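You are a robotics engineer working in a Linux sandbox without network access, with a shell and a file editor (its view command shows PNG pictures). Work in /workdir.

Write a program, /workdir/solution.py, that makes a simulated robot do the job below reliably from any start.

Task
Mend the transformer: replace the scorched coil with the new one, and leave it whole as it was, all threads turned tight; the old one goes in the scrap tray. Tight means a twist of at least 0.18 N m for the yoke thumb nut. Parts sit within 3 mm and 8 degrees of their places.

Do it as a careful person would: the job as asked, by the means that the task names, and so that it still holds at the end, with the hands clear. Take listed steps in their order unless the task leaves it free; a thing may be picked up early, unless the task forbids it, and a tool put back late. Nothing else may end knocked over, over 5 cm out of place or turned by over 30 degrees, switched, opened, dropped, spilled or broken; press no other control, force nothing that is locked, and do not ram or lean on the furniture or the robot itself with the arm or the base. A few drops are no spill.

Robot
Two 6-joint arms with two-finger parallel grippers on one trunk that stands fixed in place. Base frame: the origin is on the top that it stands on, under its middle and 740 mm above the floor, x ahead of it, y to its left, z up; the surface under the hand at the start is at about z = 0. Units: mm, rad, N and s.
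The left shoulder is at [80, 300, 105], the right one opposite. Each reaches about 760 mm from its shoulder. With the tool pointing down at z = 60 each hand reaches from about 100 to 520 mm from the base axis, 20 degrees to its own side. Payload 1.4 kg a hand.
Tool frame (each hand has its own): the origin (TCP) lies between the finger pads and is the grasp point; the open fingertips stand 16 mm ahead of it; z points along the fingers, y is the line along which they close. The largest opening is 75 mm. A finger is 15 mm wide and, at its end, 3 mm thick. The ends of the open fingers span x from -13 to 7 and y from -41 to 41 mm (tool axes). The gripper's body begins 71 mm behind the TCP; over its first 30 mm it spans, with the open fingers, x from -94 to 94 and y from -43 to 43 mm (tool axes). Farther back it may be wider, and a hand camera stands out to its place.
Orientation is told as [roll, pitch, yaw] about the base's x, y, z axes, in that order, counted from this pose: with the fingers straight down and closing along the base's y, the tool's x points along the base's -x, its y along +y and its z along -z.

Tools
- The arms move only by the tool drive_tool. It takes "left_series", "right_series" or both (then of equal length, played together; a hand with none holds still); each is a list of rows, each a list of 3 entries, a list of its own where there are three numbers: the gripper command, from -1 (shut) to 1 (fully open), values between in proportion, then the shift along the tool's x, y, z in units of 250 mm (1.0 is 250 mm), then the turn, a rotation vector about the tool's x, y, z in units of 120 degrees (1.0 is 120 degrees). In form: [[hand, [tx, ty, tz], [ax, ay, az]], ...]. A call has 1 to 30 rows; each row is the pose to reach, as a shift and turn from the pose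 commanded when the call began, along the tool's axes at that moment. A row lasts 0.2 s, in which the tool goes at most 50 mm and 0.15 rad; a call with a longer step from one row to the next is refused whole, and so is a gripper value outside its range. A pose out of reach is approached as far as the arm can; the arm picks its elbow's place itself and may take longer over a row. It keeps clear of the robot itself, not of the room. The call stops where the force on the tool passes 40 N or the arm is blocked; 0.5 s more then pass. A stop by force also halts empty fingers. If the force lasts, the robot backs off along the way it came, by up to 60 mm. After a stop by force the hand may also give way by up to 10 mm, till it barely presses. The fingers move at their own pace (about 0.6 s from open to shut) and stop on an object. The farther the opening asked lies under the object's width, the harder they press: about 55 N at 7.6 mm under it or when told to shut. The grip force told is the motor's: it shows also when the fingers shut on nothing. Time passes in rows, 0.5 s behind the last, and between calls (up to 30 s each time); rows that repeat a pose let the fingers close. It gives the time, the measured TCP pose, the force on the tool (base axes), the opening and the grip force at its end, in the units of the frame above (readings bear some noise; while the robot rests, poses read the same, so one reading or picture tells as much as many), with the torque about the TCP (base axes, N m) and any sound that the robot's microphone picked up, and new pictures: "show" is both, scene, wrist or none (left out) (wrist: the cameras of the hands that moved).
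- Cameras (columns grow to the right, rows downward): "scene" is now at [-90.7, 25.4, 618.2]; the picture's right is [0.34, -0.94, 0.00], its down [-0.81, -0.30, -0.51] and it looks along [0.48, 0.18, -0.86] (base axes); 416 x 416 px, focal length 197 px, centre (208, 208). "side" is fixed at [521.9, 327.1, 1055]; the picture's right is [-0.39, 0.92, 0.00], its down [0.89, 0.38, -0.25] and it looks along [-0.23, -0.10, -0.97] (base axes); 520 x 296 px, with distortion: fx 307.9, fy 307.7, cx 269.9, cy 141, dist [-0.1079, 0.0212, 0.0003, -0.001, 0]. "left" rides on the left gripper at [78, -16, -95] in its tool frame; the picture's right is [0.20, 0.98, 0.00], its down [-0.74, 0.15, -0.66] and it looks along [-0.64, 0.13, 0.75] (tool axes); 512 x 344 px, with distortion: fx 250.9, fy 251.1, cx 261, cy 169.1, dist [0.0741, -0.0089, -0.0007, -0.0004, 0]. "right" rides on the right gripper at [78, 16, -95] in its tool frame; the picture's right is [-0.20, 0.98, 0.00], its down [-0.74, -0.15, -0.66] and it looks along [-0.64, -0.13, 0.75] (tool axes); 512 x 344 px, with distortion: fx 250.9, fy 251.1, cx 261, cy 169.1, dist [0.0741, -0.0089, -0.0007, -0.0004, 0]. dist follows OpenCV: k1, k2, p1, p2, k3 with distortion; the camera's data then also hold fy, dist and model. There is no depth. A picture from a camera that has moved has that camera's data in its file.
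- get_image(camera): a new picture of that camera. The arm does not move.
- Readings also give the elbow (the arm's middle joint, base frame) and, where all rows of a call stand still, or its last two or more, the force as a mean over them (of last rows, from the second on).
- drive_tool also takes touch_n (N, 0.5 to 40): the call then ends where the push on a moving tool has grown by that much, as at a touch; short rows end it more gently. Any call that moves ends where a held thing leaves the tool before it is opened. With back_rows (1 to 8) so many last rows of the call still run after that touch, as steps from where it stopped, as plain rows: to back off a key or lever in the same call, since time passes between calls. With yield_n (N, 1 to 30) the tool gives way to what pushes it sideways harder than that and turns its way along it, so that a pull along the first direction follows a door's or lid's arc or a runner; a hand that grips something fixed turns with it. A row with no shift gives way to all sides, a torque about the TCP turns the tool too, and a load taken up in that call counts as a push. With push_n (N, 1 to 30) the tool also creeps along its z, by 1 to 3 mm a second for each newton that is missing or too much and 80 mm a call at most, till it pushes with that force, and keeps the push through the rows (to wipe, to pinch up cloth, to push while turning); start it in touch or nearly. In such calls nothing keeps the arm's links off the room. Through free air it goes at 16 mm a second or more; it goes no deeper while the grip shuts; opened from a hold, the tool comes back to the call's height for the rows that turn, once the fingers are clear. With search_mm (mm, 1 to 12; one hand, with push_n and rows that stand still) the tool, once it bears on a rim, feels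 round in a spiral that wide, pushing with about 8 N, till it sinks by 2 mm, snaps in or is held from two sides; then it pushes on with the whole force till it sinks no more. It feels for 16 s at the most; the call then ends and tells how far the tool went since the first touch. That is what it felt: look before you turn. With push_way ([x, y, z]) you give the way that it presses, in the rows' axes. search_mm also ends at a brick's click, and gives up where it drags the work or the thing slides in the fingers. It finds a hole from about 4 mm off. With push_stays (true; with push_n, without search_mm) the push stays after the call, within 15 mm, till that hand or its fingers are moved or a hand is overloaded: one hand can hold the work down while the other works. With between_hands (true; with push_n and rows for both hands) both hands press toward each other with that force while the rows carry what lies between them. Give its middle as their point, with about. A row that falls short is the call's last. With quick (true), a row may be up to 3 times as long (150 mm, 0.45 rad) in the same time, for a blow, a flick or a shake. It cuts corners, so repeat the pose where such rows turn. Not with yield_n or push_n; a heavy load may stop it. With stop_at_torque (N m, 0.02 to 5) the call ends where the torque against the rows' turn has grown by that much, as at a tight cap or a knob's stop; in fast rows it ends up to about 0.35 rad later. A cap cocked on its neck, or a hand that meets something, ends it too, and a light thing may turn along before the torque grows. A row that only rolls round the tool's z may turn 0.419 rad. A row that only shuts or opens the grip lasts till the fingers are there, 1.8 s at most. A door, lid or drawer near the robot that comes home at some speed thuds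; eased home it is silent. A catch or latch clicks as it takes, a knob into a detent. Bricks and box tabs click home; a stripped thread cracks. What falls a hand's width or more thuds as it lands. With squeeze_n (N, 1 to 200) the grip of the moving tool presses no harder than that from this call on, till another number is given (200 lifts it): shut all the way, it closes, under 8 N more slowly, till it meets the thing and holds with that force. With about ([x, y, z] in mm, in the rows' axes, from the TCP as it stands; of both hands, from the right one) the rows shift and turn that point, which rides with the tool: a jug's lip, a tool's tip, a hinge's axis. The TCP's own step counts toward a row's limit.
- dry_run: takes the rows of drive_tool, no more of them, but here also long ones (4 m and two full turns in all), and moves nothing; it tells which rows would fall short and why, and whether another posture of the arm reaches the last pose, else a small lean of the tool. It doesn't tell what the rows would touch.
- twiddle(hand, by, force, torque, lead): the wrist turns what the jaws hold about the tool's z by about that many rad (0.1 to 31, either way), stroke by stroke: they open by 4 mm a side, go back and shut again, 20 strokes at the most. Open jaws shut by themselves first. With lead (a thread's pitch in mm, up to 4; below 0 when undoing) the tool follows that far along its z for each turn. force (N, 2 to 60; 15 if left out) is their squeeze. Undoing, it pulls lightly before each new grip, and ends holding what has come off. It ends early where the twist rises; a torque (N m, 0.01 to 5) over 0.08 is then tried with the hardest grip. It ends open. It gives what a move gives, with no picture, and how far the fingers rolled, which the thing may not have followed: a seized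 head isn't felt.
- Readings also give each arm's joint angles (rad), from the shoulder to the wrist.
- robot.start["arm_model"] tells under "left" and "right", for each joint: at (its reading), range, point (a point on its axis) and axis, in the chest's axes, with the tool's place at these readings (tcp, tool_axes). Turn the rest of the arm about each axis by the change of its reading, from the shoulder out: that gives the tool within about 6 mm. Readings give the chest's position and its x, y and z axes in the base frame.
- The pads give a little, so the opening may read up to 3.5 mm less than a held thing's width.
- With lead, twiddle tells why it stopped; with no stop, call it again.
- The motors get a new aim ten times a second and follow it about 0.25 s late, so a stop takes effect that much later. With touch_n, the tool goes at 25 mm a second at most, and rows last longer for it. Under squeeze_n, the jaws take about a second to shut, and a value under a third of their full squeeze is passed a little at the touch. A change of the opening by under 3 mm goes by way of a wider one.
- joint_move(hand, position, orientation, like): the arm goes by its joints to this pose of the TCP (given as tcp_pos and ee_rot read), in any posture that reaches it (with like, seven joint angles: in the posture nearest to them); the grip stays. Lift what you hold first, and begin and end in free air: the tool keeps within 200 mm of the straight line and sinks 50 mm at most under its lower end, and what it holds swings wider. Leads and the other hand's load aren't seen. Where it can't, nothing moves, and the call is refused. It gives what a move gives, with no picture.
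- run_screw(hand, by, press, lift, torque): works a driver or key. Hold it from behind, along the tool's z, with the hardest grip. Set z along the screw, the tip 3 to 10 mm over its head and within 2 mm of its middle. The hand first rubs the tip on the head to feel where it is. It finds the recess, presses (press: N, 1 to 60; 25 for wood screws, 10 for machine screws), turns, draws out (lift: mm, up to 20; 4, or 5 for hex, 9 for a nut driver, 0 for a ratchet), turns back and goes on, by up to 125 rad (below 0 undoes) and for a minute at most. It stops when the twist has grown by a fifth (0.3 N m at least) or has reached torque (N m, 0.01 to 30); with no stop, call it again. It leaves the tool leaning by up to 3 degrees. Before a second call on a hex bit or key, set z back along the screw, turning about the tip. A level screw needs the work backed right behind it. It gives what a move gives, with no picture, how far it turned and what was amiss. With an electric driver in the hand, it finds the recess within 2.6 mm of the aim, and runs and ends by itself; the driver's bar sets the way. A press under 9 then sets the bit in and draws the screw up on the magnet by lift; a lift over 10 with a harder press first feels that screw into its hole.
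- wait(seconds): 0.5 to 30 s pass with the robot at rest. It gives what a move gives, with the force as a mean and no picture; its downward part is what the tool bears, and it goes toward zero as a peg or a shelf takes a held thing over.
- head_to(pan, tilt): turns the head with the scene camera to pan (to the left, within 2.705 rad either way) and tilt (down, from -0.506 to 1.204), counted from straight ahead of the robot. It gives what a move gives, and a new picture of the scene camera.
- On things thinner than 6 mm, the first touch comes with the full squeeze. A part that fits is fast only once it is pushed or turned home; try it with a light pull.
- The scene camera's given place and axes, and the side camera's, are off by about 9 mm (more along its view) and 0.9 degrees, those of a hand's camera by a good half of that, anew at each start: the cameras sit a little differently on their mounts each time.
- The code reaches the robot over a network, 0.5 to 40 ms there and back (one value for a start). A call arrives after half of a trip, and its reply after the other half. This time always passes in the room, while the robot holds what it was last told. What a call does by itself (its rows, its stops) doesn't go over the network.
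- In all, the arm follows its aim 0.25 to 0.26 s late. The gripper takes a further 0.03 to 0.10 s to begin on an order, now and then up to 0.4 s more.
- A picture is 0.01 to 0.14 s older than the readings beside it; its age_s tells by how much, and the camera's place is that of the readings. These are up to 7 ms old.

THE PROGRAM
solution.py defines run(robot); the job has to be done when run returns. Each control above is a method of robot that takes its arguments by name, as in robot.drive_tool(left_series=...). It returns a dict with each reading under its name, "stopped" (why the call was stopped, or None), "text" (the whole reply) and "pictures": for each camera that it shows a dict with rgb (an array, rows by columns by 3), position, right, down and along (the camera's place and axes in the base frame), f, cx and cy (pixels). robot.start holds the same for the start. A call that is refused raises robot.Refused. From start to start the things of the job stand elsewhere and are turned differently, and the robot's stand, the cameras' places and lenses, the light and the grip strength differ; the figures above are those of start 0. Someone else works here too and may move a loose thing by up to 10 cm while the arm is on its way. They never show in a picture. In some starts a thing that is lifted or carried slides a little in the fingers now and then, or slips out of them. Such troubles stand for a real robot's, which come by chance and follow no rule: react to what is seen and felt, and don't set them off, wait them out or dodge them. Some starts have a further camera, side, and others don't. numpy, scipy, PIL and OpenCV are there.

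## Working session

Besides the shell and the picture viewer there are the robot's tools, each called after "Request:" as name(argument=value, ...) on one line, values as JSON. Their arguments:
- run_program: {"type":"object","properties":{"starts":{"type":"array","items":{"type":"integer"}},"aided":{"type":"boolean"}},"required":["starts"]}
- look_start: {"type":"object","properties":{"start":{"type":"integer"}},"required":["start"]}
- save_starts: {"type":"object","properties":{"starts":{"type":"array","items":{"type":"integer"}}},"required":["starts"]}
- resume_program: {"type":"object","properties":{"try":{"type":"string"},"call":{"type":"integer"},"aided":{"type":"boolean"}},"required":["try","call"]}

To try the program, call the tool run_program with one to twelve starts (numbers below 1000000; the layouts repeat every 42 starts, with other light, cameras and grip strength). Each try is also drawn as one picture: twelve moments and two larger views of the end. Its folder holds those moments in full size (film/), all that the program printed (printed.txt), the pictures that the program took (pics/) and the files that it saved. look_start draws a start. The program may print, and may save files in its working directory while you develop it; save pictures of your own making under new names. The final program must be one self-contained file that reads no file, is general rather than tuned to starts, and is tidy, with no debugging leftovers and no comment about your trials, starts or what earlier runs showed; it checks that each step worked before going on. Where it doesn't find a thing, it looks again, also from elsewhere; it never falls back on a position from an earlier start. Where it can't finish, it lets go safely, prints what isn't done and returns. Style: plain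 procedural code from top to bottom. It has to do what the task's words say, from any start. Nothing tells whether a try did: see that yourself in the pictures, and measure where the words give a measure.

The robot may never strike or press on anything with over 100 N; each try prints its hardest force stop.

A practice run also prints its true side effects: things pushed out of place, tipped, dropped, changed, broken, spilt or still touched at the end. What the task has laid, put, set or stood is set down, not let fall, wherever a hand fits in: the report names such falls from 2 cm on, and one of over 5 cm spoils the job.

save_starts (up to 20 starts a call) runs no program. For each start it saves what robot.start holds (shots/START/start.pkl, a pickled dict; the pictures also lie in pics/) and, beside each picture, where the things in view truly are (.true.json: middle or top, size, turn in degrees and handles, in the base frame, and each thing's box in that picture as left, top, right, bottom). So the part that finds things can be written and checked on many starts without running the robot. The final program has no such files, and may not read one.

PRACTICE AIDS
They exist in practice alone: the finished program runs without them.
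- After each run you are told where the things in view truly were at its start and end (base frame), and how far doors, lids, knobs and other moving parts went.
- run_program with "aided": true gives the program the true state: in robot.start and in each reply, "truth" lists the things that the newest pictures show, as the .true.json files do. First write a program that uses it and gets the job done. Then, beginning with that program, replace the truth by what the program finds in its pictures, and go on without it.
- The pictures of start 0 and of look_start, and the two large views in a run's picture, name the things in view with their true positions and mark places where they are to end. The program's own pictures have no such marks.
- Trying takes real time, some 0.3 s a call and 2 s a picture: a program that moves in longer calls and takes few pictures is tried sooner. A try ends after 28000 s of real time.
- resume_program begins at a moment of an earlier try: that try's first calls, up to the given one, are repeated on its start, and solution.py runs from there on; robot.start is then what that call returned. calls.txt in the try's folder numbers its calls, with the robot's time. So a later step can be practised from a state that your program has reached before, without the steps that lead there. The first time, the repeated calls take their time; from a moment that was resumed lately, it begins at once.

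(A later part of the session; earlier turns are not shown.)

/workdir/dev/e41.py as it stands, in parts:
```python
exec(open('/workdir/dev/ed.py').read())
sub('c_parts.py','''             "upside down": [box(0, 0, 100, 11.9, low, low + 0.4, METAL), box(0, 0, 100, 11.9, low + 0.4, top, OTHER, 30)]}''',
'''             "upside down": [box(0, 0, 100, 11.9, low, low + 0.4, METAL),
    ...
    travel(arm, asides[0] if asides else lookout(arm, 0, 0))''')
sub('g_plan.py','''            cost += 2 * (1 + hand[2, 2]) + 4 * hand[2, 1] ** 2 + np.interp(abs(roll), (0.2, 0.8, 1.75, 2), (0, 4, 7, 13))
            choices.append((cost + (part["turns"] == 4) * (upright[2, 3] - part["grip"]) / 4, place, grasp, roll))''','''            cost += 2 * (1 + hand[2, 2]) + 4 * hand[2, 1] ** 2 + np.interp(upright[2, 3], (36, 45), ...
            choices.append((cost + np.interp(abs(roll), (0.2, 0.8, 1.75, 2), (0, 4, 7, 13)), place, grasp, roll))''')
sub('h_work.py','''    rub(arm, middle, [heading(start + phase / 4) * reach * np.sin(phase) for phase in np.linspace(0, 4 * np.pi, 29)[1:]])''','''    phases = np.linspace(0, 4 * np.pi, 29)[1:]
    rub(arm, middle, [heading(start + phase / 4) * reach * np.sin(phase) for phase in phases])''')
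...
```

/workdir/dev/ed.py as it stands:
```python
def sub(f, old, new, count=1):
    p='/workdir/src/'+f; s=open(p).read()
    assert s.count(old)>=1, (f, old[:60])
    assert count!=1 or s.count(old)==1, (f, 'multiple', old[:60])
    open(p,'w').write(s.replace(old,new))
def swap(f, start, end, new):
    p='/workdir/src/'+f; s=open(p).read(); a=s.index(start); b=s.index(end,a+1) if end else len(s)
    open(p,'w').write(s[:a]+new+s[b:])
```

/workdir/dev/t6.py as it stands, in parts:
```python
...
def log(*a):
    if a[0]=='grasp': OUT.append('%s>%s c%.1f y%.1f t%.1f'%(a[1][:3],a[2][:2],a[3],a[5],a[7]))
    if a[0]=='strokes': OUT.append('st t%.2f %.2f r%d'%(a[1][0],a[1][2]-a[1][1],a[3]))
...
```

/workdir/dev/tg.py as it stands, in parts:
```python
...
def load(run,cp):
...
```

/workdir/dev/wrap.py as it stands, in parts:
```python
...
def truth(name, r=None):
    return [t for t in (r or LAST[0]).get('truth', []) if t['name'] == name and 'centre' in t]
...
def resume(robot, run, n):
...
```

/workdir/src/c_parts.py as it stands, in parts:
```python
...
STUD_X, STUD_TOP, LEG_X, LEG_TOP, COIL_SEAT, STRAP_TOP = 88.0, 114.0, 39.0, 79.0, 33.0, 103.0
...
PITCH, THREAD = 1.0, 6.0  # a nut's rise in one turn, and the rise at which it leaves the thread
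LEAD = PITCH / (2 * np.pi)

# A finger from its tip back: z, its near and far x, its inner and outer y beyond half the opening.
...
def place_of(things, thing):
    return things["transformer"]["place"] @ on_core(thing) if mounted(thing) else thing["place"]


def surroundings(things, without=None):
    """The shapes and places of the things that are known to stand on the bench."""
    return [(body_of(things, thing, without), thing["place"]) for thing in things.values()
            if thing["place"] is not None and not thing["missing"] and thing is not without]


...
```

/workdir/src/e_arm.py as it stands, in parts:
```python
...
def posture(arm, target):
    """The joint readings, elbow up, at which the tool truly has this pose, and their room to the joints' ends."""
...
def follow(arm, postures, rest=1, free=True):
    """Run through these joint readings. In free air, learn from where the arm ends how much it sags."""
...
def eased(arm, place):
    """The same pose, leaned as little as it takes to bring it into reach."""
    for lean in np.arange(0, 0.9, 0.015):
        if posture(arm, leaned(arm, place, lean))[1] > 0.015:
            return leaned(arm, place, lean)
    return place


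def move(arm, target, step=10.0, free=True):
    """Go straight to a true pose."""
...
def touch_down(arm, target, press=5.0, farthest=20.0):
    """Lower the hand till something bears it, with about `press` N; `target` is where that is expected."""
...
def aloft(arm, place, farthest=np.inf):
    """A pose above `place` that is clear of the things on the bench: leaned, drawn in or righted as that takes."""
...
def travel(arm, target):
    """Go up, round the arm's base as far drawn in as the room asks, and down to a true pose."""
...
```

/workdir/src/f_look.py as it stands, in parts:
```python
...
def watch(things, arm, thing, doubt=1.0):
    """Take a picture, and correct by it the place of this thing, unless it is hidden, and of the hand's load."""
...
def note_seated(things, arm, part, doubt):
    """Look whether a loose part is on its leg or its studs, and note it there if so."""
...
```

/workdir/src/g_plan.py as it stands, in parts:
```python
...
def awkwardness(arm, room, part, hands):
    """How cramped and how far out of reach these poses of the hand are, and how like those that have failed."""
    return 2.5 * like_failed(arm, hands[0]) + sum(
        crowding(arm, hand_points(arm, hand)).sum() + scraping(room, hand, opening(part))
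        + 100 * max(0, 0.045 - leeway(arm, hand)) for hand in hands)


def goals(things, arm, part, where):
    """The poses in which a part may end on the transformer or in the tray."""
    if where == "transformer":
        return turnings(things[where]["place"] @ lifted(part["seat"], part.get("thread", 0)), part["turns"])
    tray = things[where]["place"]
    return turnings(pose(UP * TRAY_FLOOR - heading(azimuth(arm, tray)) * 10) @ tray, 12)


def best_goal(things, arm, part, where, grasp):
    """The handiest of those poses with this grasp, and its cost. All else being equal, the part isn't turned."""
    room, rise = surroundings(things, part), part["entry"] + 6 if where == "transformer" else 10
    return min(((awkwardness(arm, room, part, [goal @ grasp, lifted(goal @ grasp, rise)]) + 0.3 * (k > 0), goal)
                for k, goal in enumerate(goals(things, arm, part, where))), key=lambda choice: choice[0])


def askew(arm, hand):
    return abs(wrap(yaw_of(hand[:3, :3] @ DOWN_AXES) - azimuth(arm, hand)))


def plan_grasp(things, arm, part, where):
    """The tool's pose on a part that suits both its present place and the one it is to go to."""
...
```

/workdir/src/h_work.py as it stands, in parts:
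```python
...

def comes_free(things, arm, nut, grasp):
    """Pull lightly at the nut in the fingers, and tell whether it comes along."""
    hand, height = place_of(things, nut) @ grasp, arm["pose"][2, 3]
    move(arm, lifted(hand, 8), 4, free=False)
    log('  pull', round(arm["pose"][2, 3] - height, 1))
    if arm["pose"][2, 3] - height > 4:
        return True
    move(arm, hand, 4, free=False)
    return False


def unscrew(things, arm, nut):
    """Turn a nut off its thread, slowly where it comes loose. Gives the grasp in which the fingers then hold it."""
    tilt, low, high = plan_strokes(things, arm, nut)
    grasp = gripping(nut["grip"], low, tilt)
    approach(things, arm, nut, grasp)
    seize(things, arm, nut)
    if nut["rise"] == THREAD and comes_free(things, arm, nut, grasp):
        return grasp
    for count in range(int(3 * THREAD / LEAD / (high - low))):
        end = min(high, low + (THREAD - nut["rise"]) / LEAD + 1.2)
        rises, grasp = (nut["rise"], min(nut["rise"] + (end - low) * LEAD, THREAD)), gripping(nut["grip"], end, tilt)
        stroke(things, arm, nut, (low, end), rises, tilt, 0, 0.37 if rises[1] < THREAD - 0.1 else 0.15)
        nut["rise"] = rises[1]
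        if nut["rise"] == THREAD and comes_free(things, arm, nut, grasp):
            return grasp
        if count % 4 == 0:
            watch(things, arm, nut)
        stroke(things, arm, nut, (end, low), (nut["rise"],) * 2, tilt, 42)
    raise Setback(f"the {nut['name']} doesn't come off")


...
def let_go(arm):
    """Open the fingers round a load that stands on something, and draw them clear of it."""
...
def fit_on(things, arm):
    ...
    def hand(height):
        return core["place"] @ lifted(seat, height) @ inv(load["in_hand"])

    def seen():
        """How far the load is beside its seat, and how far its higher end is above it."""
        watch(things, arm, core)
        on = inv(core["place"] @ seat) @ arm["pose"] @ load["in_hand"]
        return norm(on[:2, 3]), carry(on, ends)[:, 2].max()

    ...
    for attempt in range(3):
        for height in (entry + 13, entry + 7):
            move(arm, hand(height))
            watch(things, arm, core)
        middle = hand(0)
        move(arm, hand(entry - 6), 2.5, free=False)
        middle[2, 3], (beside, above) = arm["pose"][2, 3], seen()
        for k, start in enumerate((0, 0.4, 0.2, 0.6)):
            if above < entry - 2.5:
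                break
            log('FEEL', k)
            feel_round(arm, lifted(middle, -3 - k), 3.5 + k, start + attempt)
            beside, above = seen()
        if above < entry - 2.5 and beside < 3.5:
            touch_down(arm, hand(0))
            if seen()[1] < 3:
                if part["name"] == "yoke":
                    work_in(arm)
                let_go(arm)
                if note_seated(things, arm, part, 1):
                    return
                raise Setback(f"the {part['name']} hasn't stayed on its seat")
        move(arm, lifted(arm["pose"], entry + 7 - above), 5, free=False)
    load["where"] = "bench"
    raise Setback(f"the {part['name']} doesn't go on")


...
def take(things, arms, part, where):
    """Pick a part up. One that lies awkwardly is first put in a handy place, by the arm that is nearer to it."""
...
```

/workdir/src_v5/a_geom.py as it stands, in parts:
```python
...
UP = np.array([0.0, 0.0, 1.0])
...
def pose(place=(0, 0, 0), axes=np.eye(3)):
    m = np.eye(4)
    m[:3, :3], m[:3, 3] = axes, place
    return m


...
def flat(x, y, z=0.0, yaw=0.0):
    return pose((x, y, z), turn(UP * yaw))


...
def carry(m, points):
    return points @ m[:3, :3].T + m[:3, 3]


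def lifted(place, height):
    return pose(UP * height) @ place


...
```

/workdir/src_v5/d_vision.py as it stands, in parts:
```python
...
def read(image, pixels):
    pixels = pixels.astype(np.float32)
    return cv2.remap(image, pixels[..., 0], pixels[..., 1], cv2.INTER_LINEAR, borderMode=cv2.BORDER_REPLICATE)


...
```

Request:
run_program(starts=[127,145,157,133])

```text
start 127: the program ran to its end; ended at 839 s after 399 calls; force stops 1, the hardest at 40 N; side effects: none; picture: runs/039_start127/film.png
truly, at the start (base frame, mm): transformer core middle [245.0, 205.0, 57.0], turned -112.0 degrees; red transformer coil middle [260.0, 241.0, 55.0], turned -112.0 degrees; new coil middle [395.0, 154.0, 22.0], turned 66.0 degrees; core yoke middle [245.0, 205.0, 91.0], turned -112.0 degrees; yoke thumb nut middle [278.0, 286.0, 111.0], turned -112.0 degrees; yoke thumb nut middle [211.0, 123.0, 111.0], turned -112.0 degrees; scorched coil middle [230.0, 169.0, 55.0], turned -112.0 degrees; scrap tray top [602.0, 325.0, 4.0], turned -171.0 degrees; leaflet middle [437.0, -123.0, 133.0], turned -124.0 degrees; marker pen middle [191.0, -417.0, 9.0], turned -155.0 degrees; scrap tray middle [602.0, 325.0, 20.0], turned -171.0 degrees
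truly, at the end (base frame, mm): transformer core middle [245.0, 205.0, 57.0], turned -112.0 degrees; red transformer coil middle [260.0, 241.0, 55.0], turned -112.0 degrees; new coil middle [230.0, 168.0, 55.0], turned -113.0 degrees; core yoke middle [245.0, 205.0, 91.0], turned 68.0 degrees; yoke thumb nut middle [278.0, 286.0, 111.0], turned -93.0 degrees; yoke thumb nut middle [211.0, 123.0, 111.0], turned -77.0 degrees; scorched coil middle [593.0, 329.0, 26.0], turned 69.0 degrees; scrap tray top [602.0, 325.0, 4.0], turned -171.0 degrees; marker pen middle [191.0, -417.0, 9.0], turned -155.0 degrees; leaflet middle [437.0, -123.0, 133.0], turned -124.0 degrees; scrap tray middle [602.0, 325.0, 20.0], turned -171.0 degrees
Setback: the yoke slipped out of the fingers.
The transformer is mended.

start 145: the program ran to its end; ended at 1061 s after 496 calls; force stops 0; side effects: none; picture: runs/039_start145/film.png
truly, at the start (base frame, mm): transformer core middle [321.0, 113.0, 57.0], turned -36.0 degrees; red transformer coil middle [289.0, 136.0, 55.0], turned -36.0 degrees; new coil middle [262.0, -243.0, 22.0], turned 32.0 degrees; core yoke middle [321.0, 113.0, 91.0], turned -36.0 degrees; yoke thumb nut middle [249.0, 165.0, 111.0], turned -36.0 degrees; yoke thumb nut middle [392.0, 62.0, 111.0], turned -36.0 degrees; scorched coil middle [352.0, 91.0, 55.0], turned -36.0 degrees; scrap tray top [266.0, 338.0, 4.0], turned -86.0 degrees; scrap tray middle [266.0, 338.0, 20.0], turned -86.0 degrees; marker pen middle [580.0, -410.0, 9.0], turned -110.0 degrees; leaflet middle [560.0, -4.0, 133.0], turned -89.0 degrees
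truly, at the end (base frame, mm): transformer core middle [321.0, 113.0, 57.0], turned -36.0 degrees; red transformer coil middle [289.0, 136.0, 55.0], turned -36.0 degrees; new coil middle [352.0, 91.0, 55.0], turned 54.0 degrees; core yoke middle [321.0, 113.0, 91.0], turned -36.0 degrees; yoke thumb nut middle [249.0, 165.0, 111.0], turned 54.0 degrees; yoke thumb nut middle [392.0, 62.0, 111.0], turned 121.0 degrees; scorched coil middle [256.0, 335.0, 26.0], turned 65.0 degrees; scrap tray top [266.0, 338.0, 4.0], turned -86.0 degrees; scrap tray middle [266.0, 338.0, 20.0], turned -86.0 degrees; marker pen middle [580.0, -410.0, 9.0], turned -110.0 degrees
Setback: the second nut slipped out of the fingers.
Setback: the new coil isn't where it was.
Setback: the left arm was stopped: it can't get there.
The transformer is mended.

start 157: the program ran to its end; ended at 1830 s after 653 calls; force stops 0; side effects: tu nut2 on the floor; picture: runs/039_start157/film.png
truly, at the start (base frame, mm): transformer core middle [340.0, 188.0, 57.0], turned -78.0 degrees; red transformer coil middle [332.0, 227.0, 55.0], turned -78.0 degrees; new coil middle [248.0, 68.0, 22.0], turned -112.0 degrees; core yoke middle [340.0, 188.0, 91.0], turned -78.0 degrees; yoke thumb nut middle [322.0, 274.0, 111.0], turned -78.0 degrees; yoke thumb nut middle [358.0, 102.0, 111.0], turned -78.0 degrees; scorched coil middle [348.0, 151.0, 55.0], turned -78.0 degrees; scrap tray top [591.0, 225.0, 4.0], turned -141.0 degrees; scrap tray middle [591.0, 225.0, 20.0], turned -141.0 degrees; marker pen middle [191.0, -417.0, 9.0], turned -155.0 degrees; leaflet middle [405.0, -94.0, 138.0], turned -109.0 degrees
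truly, at the end (base frame, mm): transformer core middle [340.0, 188.0, 57.0], turned -78.0 degrees; red transformer coil middle [332.0, 227.0, 55.0], turned -78.0 degrees; new coil middle [348.0, 150.0, 55.0], turned 102.0 degrees; core yoke middle [340.0, 188.0, 91.0], turned -78.0 degrees; yoke thumb nut middle [293.0, 390.0, 8.0], turned 17.0 degrees; yoke thumb nut middle [-60.0, -288.0, -727.0], turned -178.0 degrees; scorched coil middle [582.0, 226.0, 26.0], turned -82.0 degrees; scrap tray top [591.0, 225.0, 4.0], turned -141.0 degrees; marker pen middle [191.0, -417.0, 9.0], turned -155.0 degrees; leaflet middle [405.0, -95.0, 138.0], turned -109.0 degrees; scrap tray middle [591.0, 225.0, 20.0], turned -141.0 degrees
Setback: the first nut slipped out of the fingers.
Setback: the yoke slipped out of the fingers.
Setback: the first nut hasn't stayed on its seat.
Setback: the first nut is nowhere to be seen.
Setback: the first nut is nowhere to be seen.
Setback: the first nut is nowhere to be seen.
Setback: the first nut is nowhere to be seen.
Setback: the first nut is nowhere to be seen.
Setback: the first nut is nowhere to be seen.
Setback: the first nut is nowhere to be seen.
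Not done: screw the first nut on; screw the second nut on; tighten the second nut; tighten the first nut.

start 133: the program ran to its end; ended at 1014 s after 467 calls; force stops 0; side effects: none; picture: runs/039_start133/film.png
truly, at the start (base frame, mm): transformer core middle [294.0, 94.0, 57.0], turned -171.0 degrees; red transformer coil middle [333.0, 100.0, 55.0], turned -171.0 degrees; new coil middle [319.0, -160.0, 22.0], turned -77.0 degrees; core yoke middle [294.0, 94.0, 91.0], turned -171.0 degrees; yoke thumb nut middle [381.0, 108.0, 111.0], turned -171.0 degrees; yoke thumb nut middle [208.0, 80.0, 111.0], turned -171.0 degrees; scorched coil middle [256.0, 88.0, 55.0], turned -171.0 degrees; scrap tray top [540.0, 347.0, 4.0], turned -106.0 degrees; scrap tray middle [540.0, 347.0, 20.0], turned -106.0 degrees; marker pen middle [191.0, -417.0, 9.0], turned -155.0 degrees; leaflet middle [554.0, -8.0, 133.0], turned -126.0 degrees
truly, at the end (base frame, mm): transformer core middle [294.0, 94.0, 57.0], turned -171.0 degrees; red transformer coil middle [333.0, 101.0, 55.0], turned -171.0 degrees; new coil middle [256.0, 88.0, 55.0], turned 99.0 degrees; core yoke middle [295.0, 94.0, 91.0], turned -171.0 degrees; yoke thumb nut middle [381.0, 108.0, 111.0], turned -14.0 degrees; yoke thumb nut middle [208.0, 80.0, 111.0], turned -133.0 degrees; scorched coil middle [533.0, 354.0, 26.0], turned 74.0 degrees; scrap tray top [540.0, 347.0, 4.0], turned -106.0 degrees; marker pen middle [191.0, -417.0, 9.0], turned -155.0 degrees; scrap tray middle [540.0, 347.0, 20.0], turned -106.0 degrees
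Setback: the second nut slipped out of the fingers.
Setback: the new coil isn't where it was.
The transformer is mended.
```

```bash
cd /workdir; head -5 runs/039_start157/calls.txt | cut -c1-200; ls runs/039_start157/pics | wc -l; cat runs/039_start157/printed.txt; ls runs/039_start157/pics | grep png | tr '\n' ' ' | cut -c1-3000
```

```text
1 1.1 s drive_tool
2 3.9 s drive_tool
3 7.3 s drive_tool
4 8.0 s drive_tool
5 10.7 s drive_tool
446
Setback: the first nut slipped out of the fingers.
Setback: the yoke slipped out of the fingers.
Setback: the first nut hasn't stayed on its seat.
Setback: the first nut is nowhere to be seen.
Setback: the first nut is nowhere to be seen.
Setback: the first nut is nowhere to be seen.
Setback: the first nut is nowhere to be seen.
Setback: the first nut is nowhere to be seen.
Setback: the first nut is nowhere to be seen.
Setback: the first nut is nowhere to be seen.
Not done: screw the first nut on; screw the second nut on; tighten the second nut; tighten the first nut.
000_left.png 000_right.png 000_scene.png 000_side.png 005_left.png 007_left.png 010_left.png 012_left.png 015_left.png 019_left.png 020_left.png 024_left.png 027_left.png 030_left.png 032_left.png 034_left.png 040_left.png 053_left.png 065_left.png 079_left.png 082_left.png 084_left.png 087_left.png 089_left.png 093_left.png 096_left.png 098_left.png 100_left.png 104_left.png 115_left.png 126_left.png 136_left.png 144_left.png 147_left.png 149_left.png 151_left.png 157_left.png 164_left.png 167_left.png 169_left.png 171_left.png 176_left.png 186_left.png 191_left.png 193_left.png 195_left.png 202_left.png 204_left.png 206_left.png 208_left.png 210_left.png 215_left.png 218_left.png 220_left.png 222_left.png 231_left.png 233_left.png 235_left.png 238_left.png 240_left.png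 242_left.png 246_left.png 248_left.png 250_left.png 252_left.png 258_left.png 267_left.png 269_left.png 271_left.png 274_left.png 276_left.png 278_left.png 280_left.png 282_left.png 285_left.png 287_left.png 293_left.png 301_left.png 304_left.png 306_left.png 308_left.png 310_left.png 312_left.png 315_left.png 317_left.png 319_left.png 321_left.png 326_left.png 328_left.png 330_left.png 332_left.png 334_left.png 342_left.png 345_left.png 347_left.png 349_left.png 351_left.png 358_left.png 366_left.png 368_left.png 370_left.png 373_left.png 375_left.png 377_left.png 379_left.png 381_left.png 383_left.png 385_left.png 392_left.png 400_left.png 402_left.png 404_left.png 406_left.png 409_left.png 411_left.png 413_left.png 415_left.png 417_left.png 419_left.png 425_left.png 428_left.png 430_left.png 432_left.png 434_left.png 438_left.png 443_left.png 445_left.png 447_left.png 449_left.png 454_left.png 456_left.png 458_left.png 460_left.png 462_left.png 467_right.png 469_right.png 471_right.png 474_right.png 476_right.png 483_left.png 485_left.png 487_left.png 489_left.png 494_left.png 496_left.png 498_left.png 500_left.png 502_left.png 506_right.png 508_right.png 510_right.png 512_right.png 514_right.png 522_left.png 524_left.png 526_left.png 529_left.png 534_left.png 536_left.png 538_left.png 540_left.png 542_left.png 546_right.png 548_right.png 550_right.png 552_right.png 554_right.png 562_left.png 564_left.png 566_left.png 568_left.png 572_left.png 574_left.png 576_left.png 578_left.png 580_left.png 585_right.png 587_right.png 589_right.png 591_right.png 593_right.png 600_left.png 602_left.png 604_left.png 606_left.png 611_left.png 613_left.png 615_left.png 617_left.png 619_left.png 623_right.png 625_right.png 627_right.png 629_right.png 631_right.png 639_left.png 641_left.png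 643_left.png 645_left.png 649_left.png 651_left.png 653_left.png 655_left.png 657_left.png 662_right.png 664_right.png 666_right.png 668_right.png 670_right.png 677_left.png 679_left.png 681_left.png 683_left.png 687_left.png 690_left.png 692_left.png 694_left.png 696_left.png 700_right.png 702_right.png 704_right.png 706_right.png 708_right.png 
```

View /workdir/runs/039_start157/film.png

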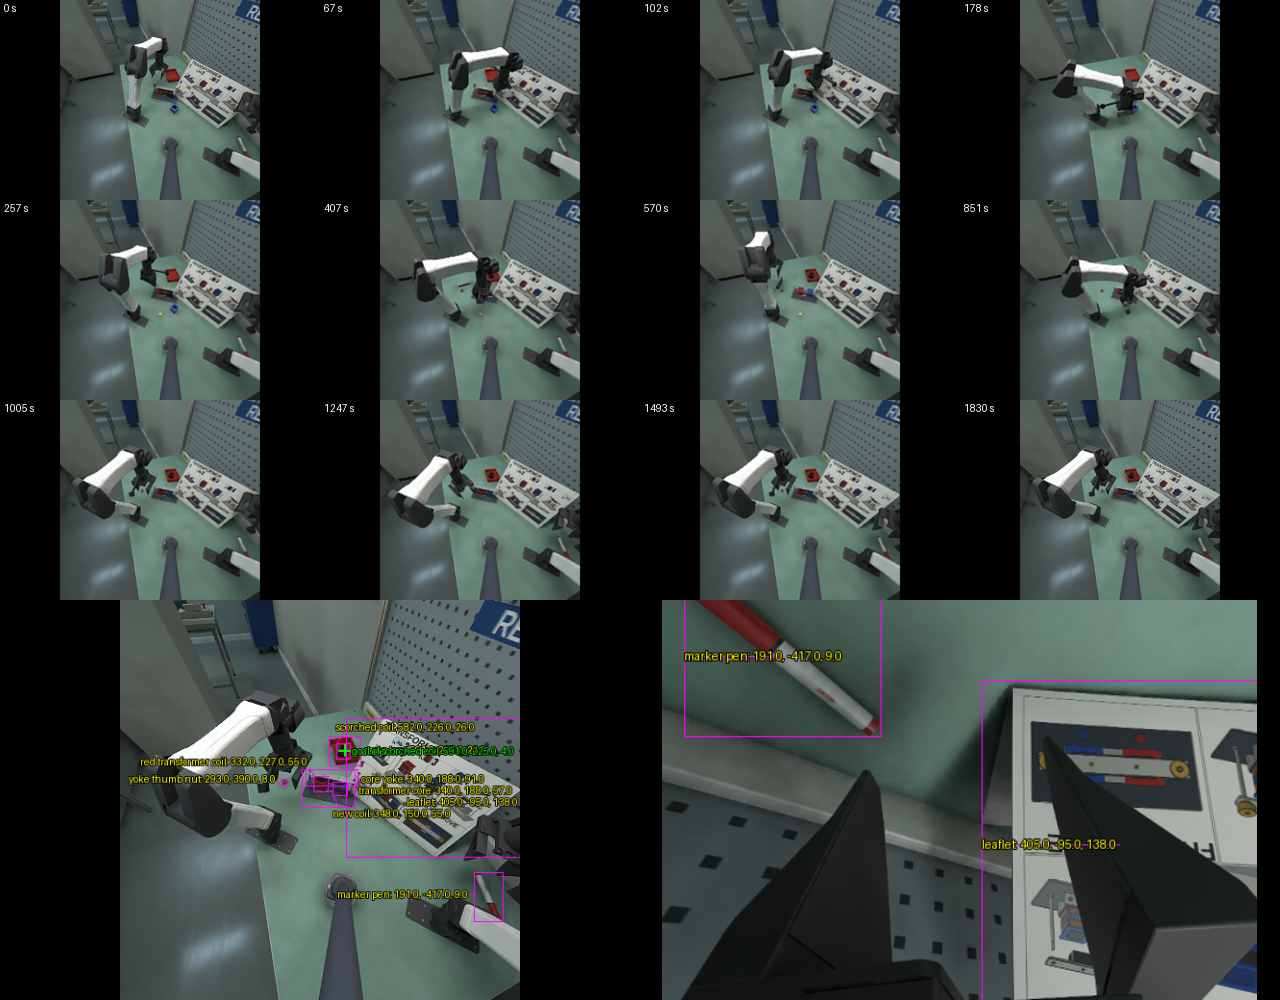

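```bash
cd /workdir && cat > dev/pg.py <<'E'
import sys,cv2,numpy as np,glob
run=sys.argv[1]; ims=[]
for n in sys.argv[3:]:
    f=glob.glob(f'/workdir/runs/{run}/pics/{int(n):03d}_*.png')[0]; im=cv2.imread(f)
    im=(255*(im/255.)**0.7).astype(np.uint8); cv2.putText(im,n,(5,20),0,0.7,(0,255,255),2); ims.append(im)
c=int(sys.argv[2])
while len(ims)%c: ims.append(ims[0]*0)
cv2.imwrite('/workdir/dev/m.png',np.vstack([np.hstack(ims[i:i+c]) for i in range(0,len(ims),c)]))
E
python3 dev/pg.py 039_start157 3 415 417 419 425 428 430 432 434 438; sed -n 385,415p runs/039_start157/calls.txt | tr '\n' ';'; cat runs/039_start157/pics/434_left.json | head -c 800
```

```text
385 958.5 s drive_tool;386 959.8 s drive_tool;387 960.5 s drive_tool;388 961.8 s drive_tool;389 962.7 s drive_tool;390 969.3 s drive_tool;391 970.0 s drive_tool;392 970.7 s drive_tool;393 976.4 s drive_tool;394 977.1 s drive_tool;395 981.9 s drive_tool;396 982.6 s drive_tool;397 989.0 s drive_tool;398 989.7 s drive_tool;399 1004.6 s drive_tool;400 1006.1 s drive_tool;401 1009.5 s drive_tool;402 1010.2 s drive_tool;403 1012.9 s drive_tool;404 1013.6 s drive_tool;405 1016.3 s drive_tool;406 1017.0 s drive_tool;407 1019.5 s drive_tool;408 1020.2 s drive_tool;409 1022.9 s drive_tool;410 1023.6 s drive_tool;411 1043.3 s drive_tool;412 1044.4 s drive_tool;413 1046.6 s drive_tool;414 1049.9 s drive_tool;415 1050.7 s drive_tool;{"position": [356.1, 52.7, 249.2], "right": [-0.9886, 0.1442, 0.0436], "down": [0.1499, 0.9126, 0.3806], "along": [0.015, 0.3827, -0.9238], "f": 250.9, "cx": 261.0, "cy": 169.1, "fy": 251.1, "dist": [0.0741, -0.0089, -0.0007, -0.0004, 0], "model": "radial", "age_s": 0.045}
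```

View /workdir/dev/m.png

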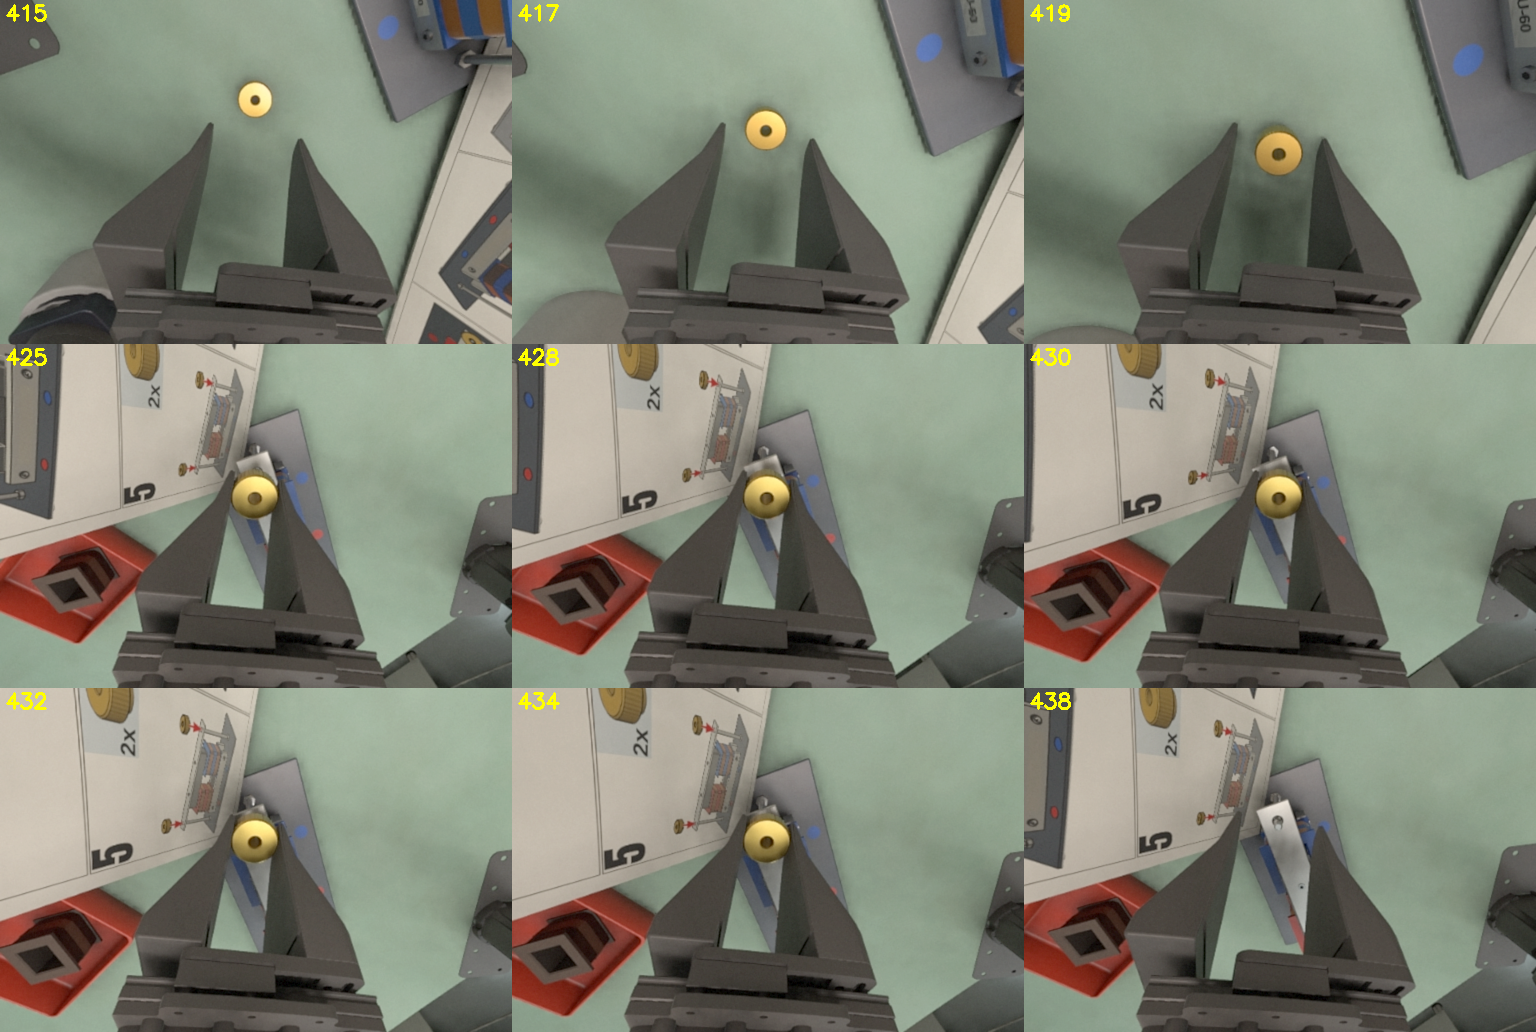

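```bash
cd /workdir && for n in 419 425 428 430 432 434 438; do python3 -c "
import json;d=json.load(open('runs/039_start157/pics/%03d_left.json'%$n));print($n,d['position'],d['along'])"; done; for n in 030 032 034 040; do python3 -c "
import json;d=json.load(open('runs/039_start157/pics/$n'+'_left.json'));print('$n',d['position'],d['along'])"; done
python3 - <<'E'
import cv2,numpy as np
ims=[cv2.resize(cv2.imread(f'/workdir/runs/039_start157/pics/{n}_left.png')[60:210,190:340],None,fx=3,fy=3,interpolation=cv2.INTER_CUBIC) for n in (425,428,430,432,434,438)]
cv2.imwrite('/workdir/dev/m.png',np.vstack([np.hstack(ims[:3]),np.hstack(ims[3:])]))
E
```

```text
419 [217.3, 177.4, 132.2] [-0.0999, -0.4182, -0.9028]
425 [358.6, 50.6, 274.2] [0.0266, 0.4009, -0.9158]
428 [357.8, 51.9, 262.9] [0.0203, 0.4002, -0.9162]
430 [357.5, 52.5, 256.1] [0.0092, 0.4024, -0.9154]
432 [357.2, 54.1, 249.1] [0.0097, 0.3854, -0.9227]
434 [356.1, 52.7, 249.2] [0.015, 0.3827, -0.9238]
438 [356.6, 52.7, 271.8] [0.0213, 0.3798, -0.9249]
030 [410.4, 172.9, 245.0] [-0.4364, -0.5681, -0.6978]
032 [417.4, 165.0, 231.4] [-0.4707, -0.5393, -0.6982]
034 [417.7, 165.6, 208.9] [-0.4734, -0.5388, -0.6969]
040 [347.5, 15.2, 214.7] [0.0911, 0.6994, -0.7089]
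```

View /workdir/dev/m.png

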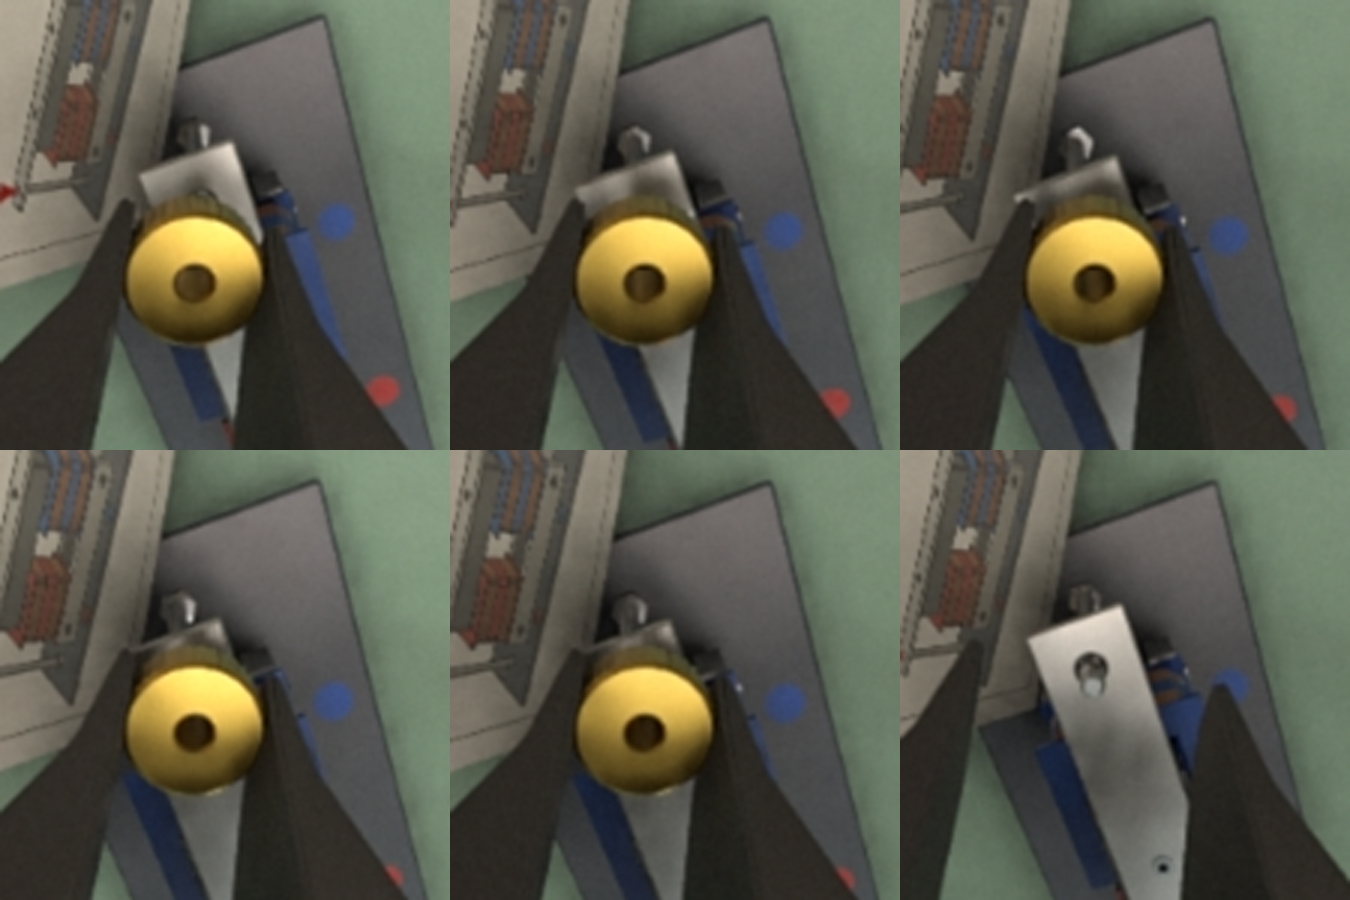

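```bash
cd /workdir && cat > dev/e42.py <<'E'
exec(open('/workdir/dev/ed.py').read())
sub('c_parts.py','LEAD = PITCH / (2 * np.pi)\n','LEAD, CATCH = PITCH / (2 * np.pi), 1.2  # its rise in one rad, and the turn in which it catches on the thread\n')
swap('g_plan.py','def best_goal(','\n\n\ndef askew','''def best_goal(things, arm, part, where, grasp):
    """The handiest of those poses with this grasp, and its cost. All else being equal, the part isn't turned.
    A nut needs room for its first turn, and the fingers shouldn't hide the transformer from the camera."""
    room, choices = surroundings(things, part), []
    for k, goal in enumerate(goals(things, arm, part, where)):
        hands = [goal @ grasp, lifted(goal @ grasp, part["entry"] + 6 if where == "transformer" else 10)]
        cost = 0.3 * (k > 0)
        if "thread" in part:
            hands.append(goal @ flat(0, 0, 0, -CATCH) @ grasp)
            cost = np.interp((inv(hands[0]) @ things[where]["place"])[0, 3], (-STUD_X, 0), (2, 0))
        choices.append((cost + awkwardness(arm, room, part, hands), goal))
    return min(choices, key=lambda choice: choice[0])''')
swap('h_work.py','def comes_free(','\n\n\ndef unscrew','''def comes_free(arm, hand):
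    """Pull lightly at the nut in the fingers, from the tool pose `hand`, and tell whether it comes along."""
    height = arm["pose"][2, 3]
    move(arm, lifted(hand, 8), 4, free=False)
    log('  pull', round(arm["pose"][2, 3] - height, 1))
    if arm["pose"][2, 3] - height > 4:
        return True
    move(arm, hand, 4, free=False)
    return False


def catches(arm):
    """Press the nut in the fingers down and turn it a little. Tells whether the thread then holds it."""
    axis = pose(carry(arm["pose"] @ arm["load"]["in_hand"], UP * 0))
    hands = [axis @ flat(0, 0, -4, -angle) @ inv(axis) @ arm["pose"] for angle in np.linspace(0, CATCH, 10)]
    follow(arm, [posture(arm, eased(arm, hand))[0] for hand in hands], free=False)
    log('  caught?', [t['foot_top_z'] for t in truth('yoke thumb nut')])
    return not comes_free(arm, arm["pose"])''')
sub('h_work.py','comes_free(things, arm, nut, grasp)','comes_free(arm, place_of(things, nut) @ grasp)',2)
sub('h_work.py','''            if above < entry - 2.5:
                break
''','''            if above < entry - 2.5 and k >= attempt:
                break
''')
sub('h_work.py','''            if seen()[1] < 3:
''','''            if seen()[1] < 3 and ("thread" not in part or catches(arm)):
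''')
sub('h_work.py','''        move(arm, lifted(arm["pose"], entry + 7 - above), 5, free=False)
''','''        move(arm, lifted(arm["pose"], hand(entry + 7)[2, 3] - arm["pose"][2, 3]), 5, free=False)
''')
E
python3 dev/e42.py; grep CHECKPOINT runs/036_start93/log.txt; grep CHECKPOINT runs/036_start104/log.txt; cat dev/t6.py; awk '{print}' dev/t6_new.txt | head -50
```

```text
CHECKPOINT 20 next step 1
CHECKPOINT 64 next step 2
CHECKPOINT 107 next step 3
CHECKPOINT 125 next step 4
CHECKPOINT 143 next step 5
CHECKPOINT 166 next step 6
CHECKPOINT 194 next step 7
CHECKPOINT 260 next step 8
CHECKPOINT 317 next step 9
CHECKPOINT 349 next step 10
CHECKPOINT 369 next step 11
CHECKPOINT 21 next step 1
CHECKPOINT 65 next step 2
CHECKPOINT 109 next step 3
CHECKPOINT 127 next step 4
CHECKPOINT 146 next step 5
CHECKPOINT 169 next step 6
CHECKPOINT 195 next step 7
CHECKPOINT 251 next step 8
CHECKPOINT 306 next step 9
CHECKPOINT 337 next step 10
CHECKPOINT 367 next step 11
exec(open('/workdir/dev/t2.py').read().split("if __name__")[0])
def log(*a):
    if a[0]=='grasp': OUT.append('%s>%s c%.1f y%.1f t%.1f'%(a[1][:3],a[2][:2],a[3],a[5],a[7]))
    if a[0]=='strokes': OUT.append('st t%.2f %.2f r%d'%(a[1][0],a[1][2]-a[1][1],a[3]))
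for s in lay.ST:
    things,arms=setup(s); arm=arms[0]; OUT.clear(); t0=time.time()
    for n in ('first nut','second nut'): plan_strokes(things,arm,things[n])
    things['first nut']['rise']=things['second nut']['rise']=None
    plan_grasp(things,arm,things['yoke'],'bench'); things['yoke']['rise']=None
    plan_grasp(things,arm,things['old coil'],'tray'); things['old coil']['rise']=None
    new=things['new coil']
    if radius(arm,new['place'])>420 or behind_trunk(arm,new['place']):
        a=min(arms,key=lambda a: radius(a,new['place'])); plan_grasp(things,a,new,'bench')
    else: plan_grasp(things,arm,new,'transformer')
    print(s,' | '.join(OUT),flush=True)
0 st t0.00 3.70 r203 | st t0.00 3.70 r307 | yok>be c0.1 y3.1 t0.0 | old>tr c0.2 y3.1 t0.0 | new>tr c0.0 y-1.6 t0.0
1 st t0.00 3.70 r233 | st t0.00 3.70 r218 | yok>be c0.2 y0.0 t0.0 | old>tr c1.8 y3.1 t0.3 | new>tr c0.0 y-1.6 t0.0
2 st t0.00 3.15 r159 | st t0.00 3.70 r290 | yok>be c0.1 y3.1 t0.0 | old>tr c0.4 y3.1 t0.0 | new>be c0.1 y3.1 t0.0
3 st t0.00 3.70 r266 | st t0.00 3.70 r234 | yok>be c0.2 y0.0 t0.0 | old>tr c0.5 y0.0 t0.0 | new>tr c0.1 y3.1 t0.0
4 st t0.24 2.59 r416 | st t0.00 3.70 r273 | yok>be c0.1 y0.0 t0.0 | old>tr c0.4 y0.0 t0.0 | new>tr c0.1 y3.1 t0.0
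5 st t0.00 3.70 r328 | st t0.00 3.15 r156 | yok>be c0.0 y0.0 t0.0 | old>tr c0.3 y0.0 t0.0 | new>be c0.0 y0.0 t0.0
6 st t0.00 3.70 r185 | st t0.08 3.70 r359 | yok>be c0.0 y3.1 t0.0 | old>tr c0.3 y3.1 t0.0 | new>be c0.1 y0.0 t0.0
7 st t0.00 3.70 r264 | st t0.08 3.70 r374 | yok>be c0.1 y3.1 t0.0 | old>tr c0.1 y3.1 t0.0 | new>be c0.0 y1.6 t0.0
8 st t0.00 3.70 r310 | st t0.00 3.70 r190 | yok>be c0.1 y0.0 t0.0 | old>tr c0.4 y0.0 t0.0 | new>tr c0.1 y3.1 t0.0
9 st t0.00 3.70 r288 | st t0.08 3.70 r369 | yok>be c0.2 y3.1 t0.0 | old>tr c0.5 y3.1 t0.0 | new>tr c0.1 y1.6 t0.0
10 st t0.00 3.70 r229 | st t0.08 3.70 r378 | yok>be c0.1 y3.1 t0.0 | old>tr c0.4 y3.1 t0.0 | new>tr c0.4 y0.0 t0.0
11 st t0.24 2.59 r410 | st t0.00 3.70 r276 | yok>be c0.1 y0.0 t0.0 | old>tr c0.4 y0.0 t0.0 | new>be c1.7 y1.6 t0.4
12 st t0.00 3.70 r218 | st t0.00 3.70 r288 | yok>be c0.2 y3.1 t0.0 | old>tr c0.2 y3.1 t0.0 | new>tr c0.0 y0.0 t0.0
13 st t0.00 3.70 r176 | st t0.00 3.70 r349 | yok>be c0.0 y3.1 t0.0 | old>tr c0.3 y3.1 t0.0 | new>tr c0.3 y3.1 t0.0
14 st t0.08 3.70 r390 | st t0.56 2.59 r449 | yok>be c0.3 y0.0 t0.0 | old>tr c0.5 y3.1 t0.0 | new>be c0.1 y3.1 t0.0
15 st t0.16 2.96 r399 | st t0.00 3.70 r321 | yok>be c0.2 y0.0 t0.0 | old>tr c0.1 y0.0 t0.0 | new>tr c0.1 y0.0 t0.0
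16 st t0.00 3.70 r257 | st t0.00 3.70 r284 | yok>be c0.2 y3.1 t0.0 | old>tr c0.2 y3.1 t0.0 | new>be c0.1 y-1.6 t0.0
17 st t0.00 3.70 r179 | st t0.00 3.70 r257 | yok>be c0.2 y3.1 t0.0 | old>tr c0.5 y3.1 t0.0 | new>tr c0.1 y-1.6 t0.0
18 st t0.00 3.70 r164 | st t0.00 3.70 r249 | yok>be c0.1 y3.1 t0.0 | old>tr c0.2 y3.1 t0.0 | new>tr c0.0 y-1.6 t0.0
19 st t0.24 2.59 r409 | st t0.00 3.70 r233 | yok>be c0.0 y0.0 t0.0 | old>tr c0.0 y0.0 t0.0 | new>be c0.0 y0.0 t0.0
20 st t0.16 2.96 r398 | st t0.08 3.70 r366 | yok>be c0.2 y0.0 t0.0 | old>tr c0.5 y0.0 t0.0 | new>tr c0.1 y1.6 t0.0
21 st t0.00 3.70 r304 | st t0.00 3.70 r211 | yok>be c0.1 y0.0 t0.0 | old>tr c0.4 y0.0 t0.0 | new>be c2.0 y0.0 t0.0
22 st t0.00 3.70 r243 | st t0.00 3.70 r190 | yok>be c0.2 y0.0 t0.0 | old>tr c0.5 y0.0 t0.0 | new>tr c0.0 y0.0 t0.0
24 st t0.00 3.70 r242 | st t0.08 3.70 r383 | yok>be c0.1 y3.1 t0.0 | old>tr c0.4 y3.1 t0.0 | new>tr c0.3 y1.6 t0.0
25 st t0.00 3.70 r219 | st t0.00 3.70 r325 | yok>be c0.1 y3.1 t0.0 | old>tr c0.5 y3.1 t0.0 | new>be c0.2 y3.1 t0.0
26 st t0.00 3.70 r234 | st t0.00 3.70 r331 | yok>be c0.1 y3.1 t0.0 | old>tr c0.5 y3.1 t0.0 | new>tr c0.0 y-1.6 t0.0
27 st t0.00 3.70 r257 | st t0.00 3.70 r233 | yok>be c0.2 y0.0 t0.0 | old>tr c0.5 y0.0 t0.0 | new>tr c0.0 y3.1 t0.0
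28 st t0.00 3.70 r199 | st t0.00 3.70 r350 | yok>be c0.1 y3.1 t0.0 | old>tr c0.4 y3.1 t0.0 | new>tr c0.3 y-1.6 t0.0
29 st t0.00 3.70 r339 | st t0.00 3.70 r166 | yok>be c0.0 y0.0 t0.0 | old>tr c0.3 y0.0 t0.0 | new>be c0.0 y0.0 t0.0
30 st t0.00 3.70 r240 | st t0.00 3.70 r281 | yok>be c0.2 y3.1 t0.0 | old>tr c0.5 y3.1 t0.0 | new>tr c0.0 y1.6 t0.0
31 st t0.08 3.70 r358 | st t0.00 3.70 r263 | yok>be c0.1 y0.0 t0.0 | old>tr c1.8 y0.0 t0.3 | new>tr c0.2 y0.0 t0.0
32 st t0.00 3.70 r340 | st t0.00 3.70 r311 | yok>be c0.2 y0.0 t0.0 | old>tr c0.5 y0.0 t0.0 | new>tr c0.1 y-1.6 t0.0
33 st t0.00 3.70 r240 | st t0.00 3.70 r229 | yok>be c0.2 y0.0 t0.0 | old>tr c0.2 y0.0 t0.0 | new>tr c0.1 y-1.6 t0.0
34 st t0.00 3.70 r245 | st t0.00 3.70 r244 | yok>be c0.2 y0.0 t0.0 | old>tr c0.2 y0.0 t0.0 | new>tr c0.1 y3.1 t0.0
35 st t0.00 3.70 r274 | st t0.00 3.70 r247 | yok>be c0.2 y0.0 t0.0 | old>tr c1.3 y0.0 t0.1 | new>tr c0.0 y1.6 t0.0
36 st t0.00 3.70 r254 | st t0.00 3.70 r301 | yok>be c0.2 y3.1 t0.0 | old>tr c0.5 y3.1 t0.0 | new>be c0.1 y0.0 t0.0
37 st t0.00 3.70 r248 | st t0.00 3.70 r225 | yok>be c0.2 y0.0 t0.0 | old>tr c0.2 y0.0 t0.0 | new>tr c0.1 y-1.6 t0.0
38 st t0.00 3.70 r263 | st t0.08 3.70 r362 | yok>be c0.1 y3.1 t0.0 | old>tr c0.2 y3.1 t0.0 | new>be c0.1 y3.1 t0.0
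39 st t0.00 3.70 r198 | st t0.00 3.70 r327 | yok>be c0.1 y3.1 t0.0 | old>tr c0.4 y3.1 t0.0 | new>tr c0.3 y3.1 t0.0
40 st t0.00 3.70 r300 | st t0.00 3.70 r287 | yok>be c0.2 y0.0 t0.0 | old>tr c0.2 y0.0 t0.0 | new>tr c0.1 y0.0 t0.0
41 st t0.00 3.70 r199 | st t0.00 3.70 r155 | yok>be c0.3 y3.1 t0.0 | old>tr c0.5 y0.0 t0.0 | new>tr c0.1 y1.6 t0.0
```

```bash
cd /workdir && python3 - <<'E'
exec(open('/workdir/dev/ed.py').read())
sub('h_work.py','''pose(carry(arm["pose"] @ arm["load"]["in_hand"], UP * 0))''','''pose((arm["pose"] @ arm["load"]["in_hand"])[:3, 3])''')
E
cat > dev/x22.py <<'E'
def main(robot):
    things, arms, k = resume(robot, '036_start93', 194)
    arm, core, part = arms[0], things['transformer'], things['first nut']
    take(things, arms, part, 'transformer')
    load = arm['load']
    seat = inv(core['place']) @ best_goal(things, arm, part, 'transformer', load['grasp'])[1]
    for off in ((4, 0, 0), (0, 5.5, 0)):
        hand = lambda h: core['place'] @ pose(off) @ lifted(seat, h) @ inv(load['in_hand'])
        travel(arm, aloft(arm, hand(0))); watch(things, arm, core, 2.5)
        for h in (18, 12):
            move(arm, hand(h)); watch(things, arm, core)
        move(arm, hand(-1), 2.5, free=False); touch_down(arm, hand(0)); watch(things, arm, core)
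        log('BEFORE', [(t['centre'], t['foot_top_z']) for t in truth('yoke thumb nut')])
        c = catches(arm); log('CATCH TEST', c)
        if c: break
        move(arm, lifted(arm['pose'], 15), 5, free=False)
    if c:
        let_go(arm); log(note_seated(things, arm, part, 1))
    go(things, arms, 7)
E
./mk.sh dev/x22.py
```

```text
(no output)
```

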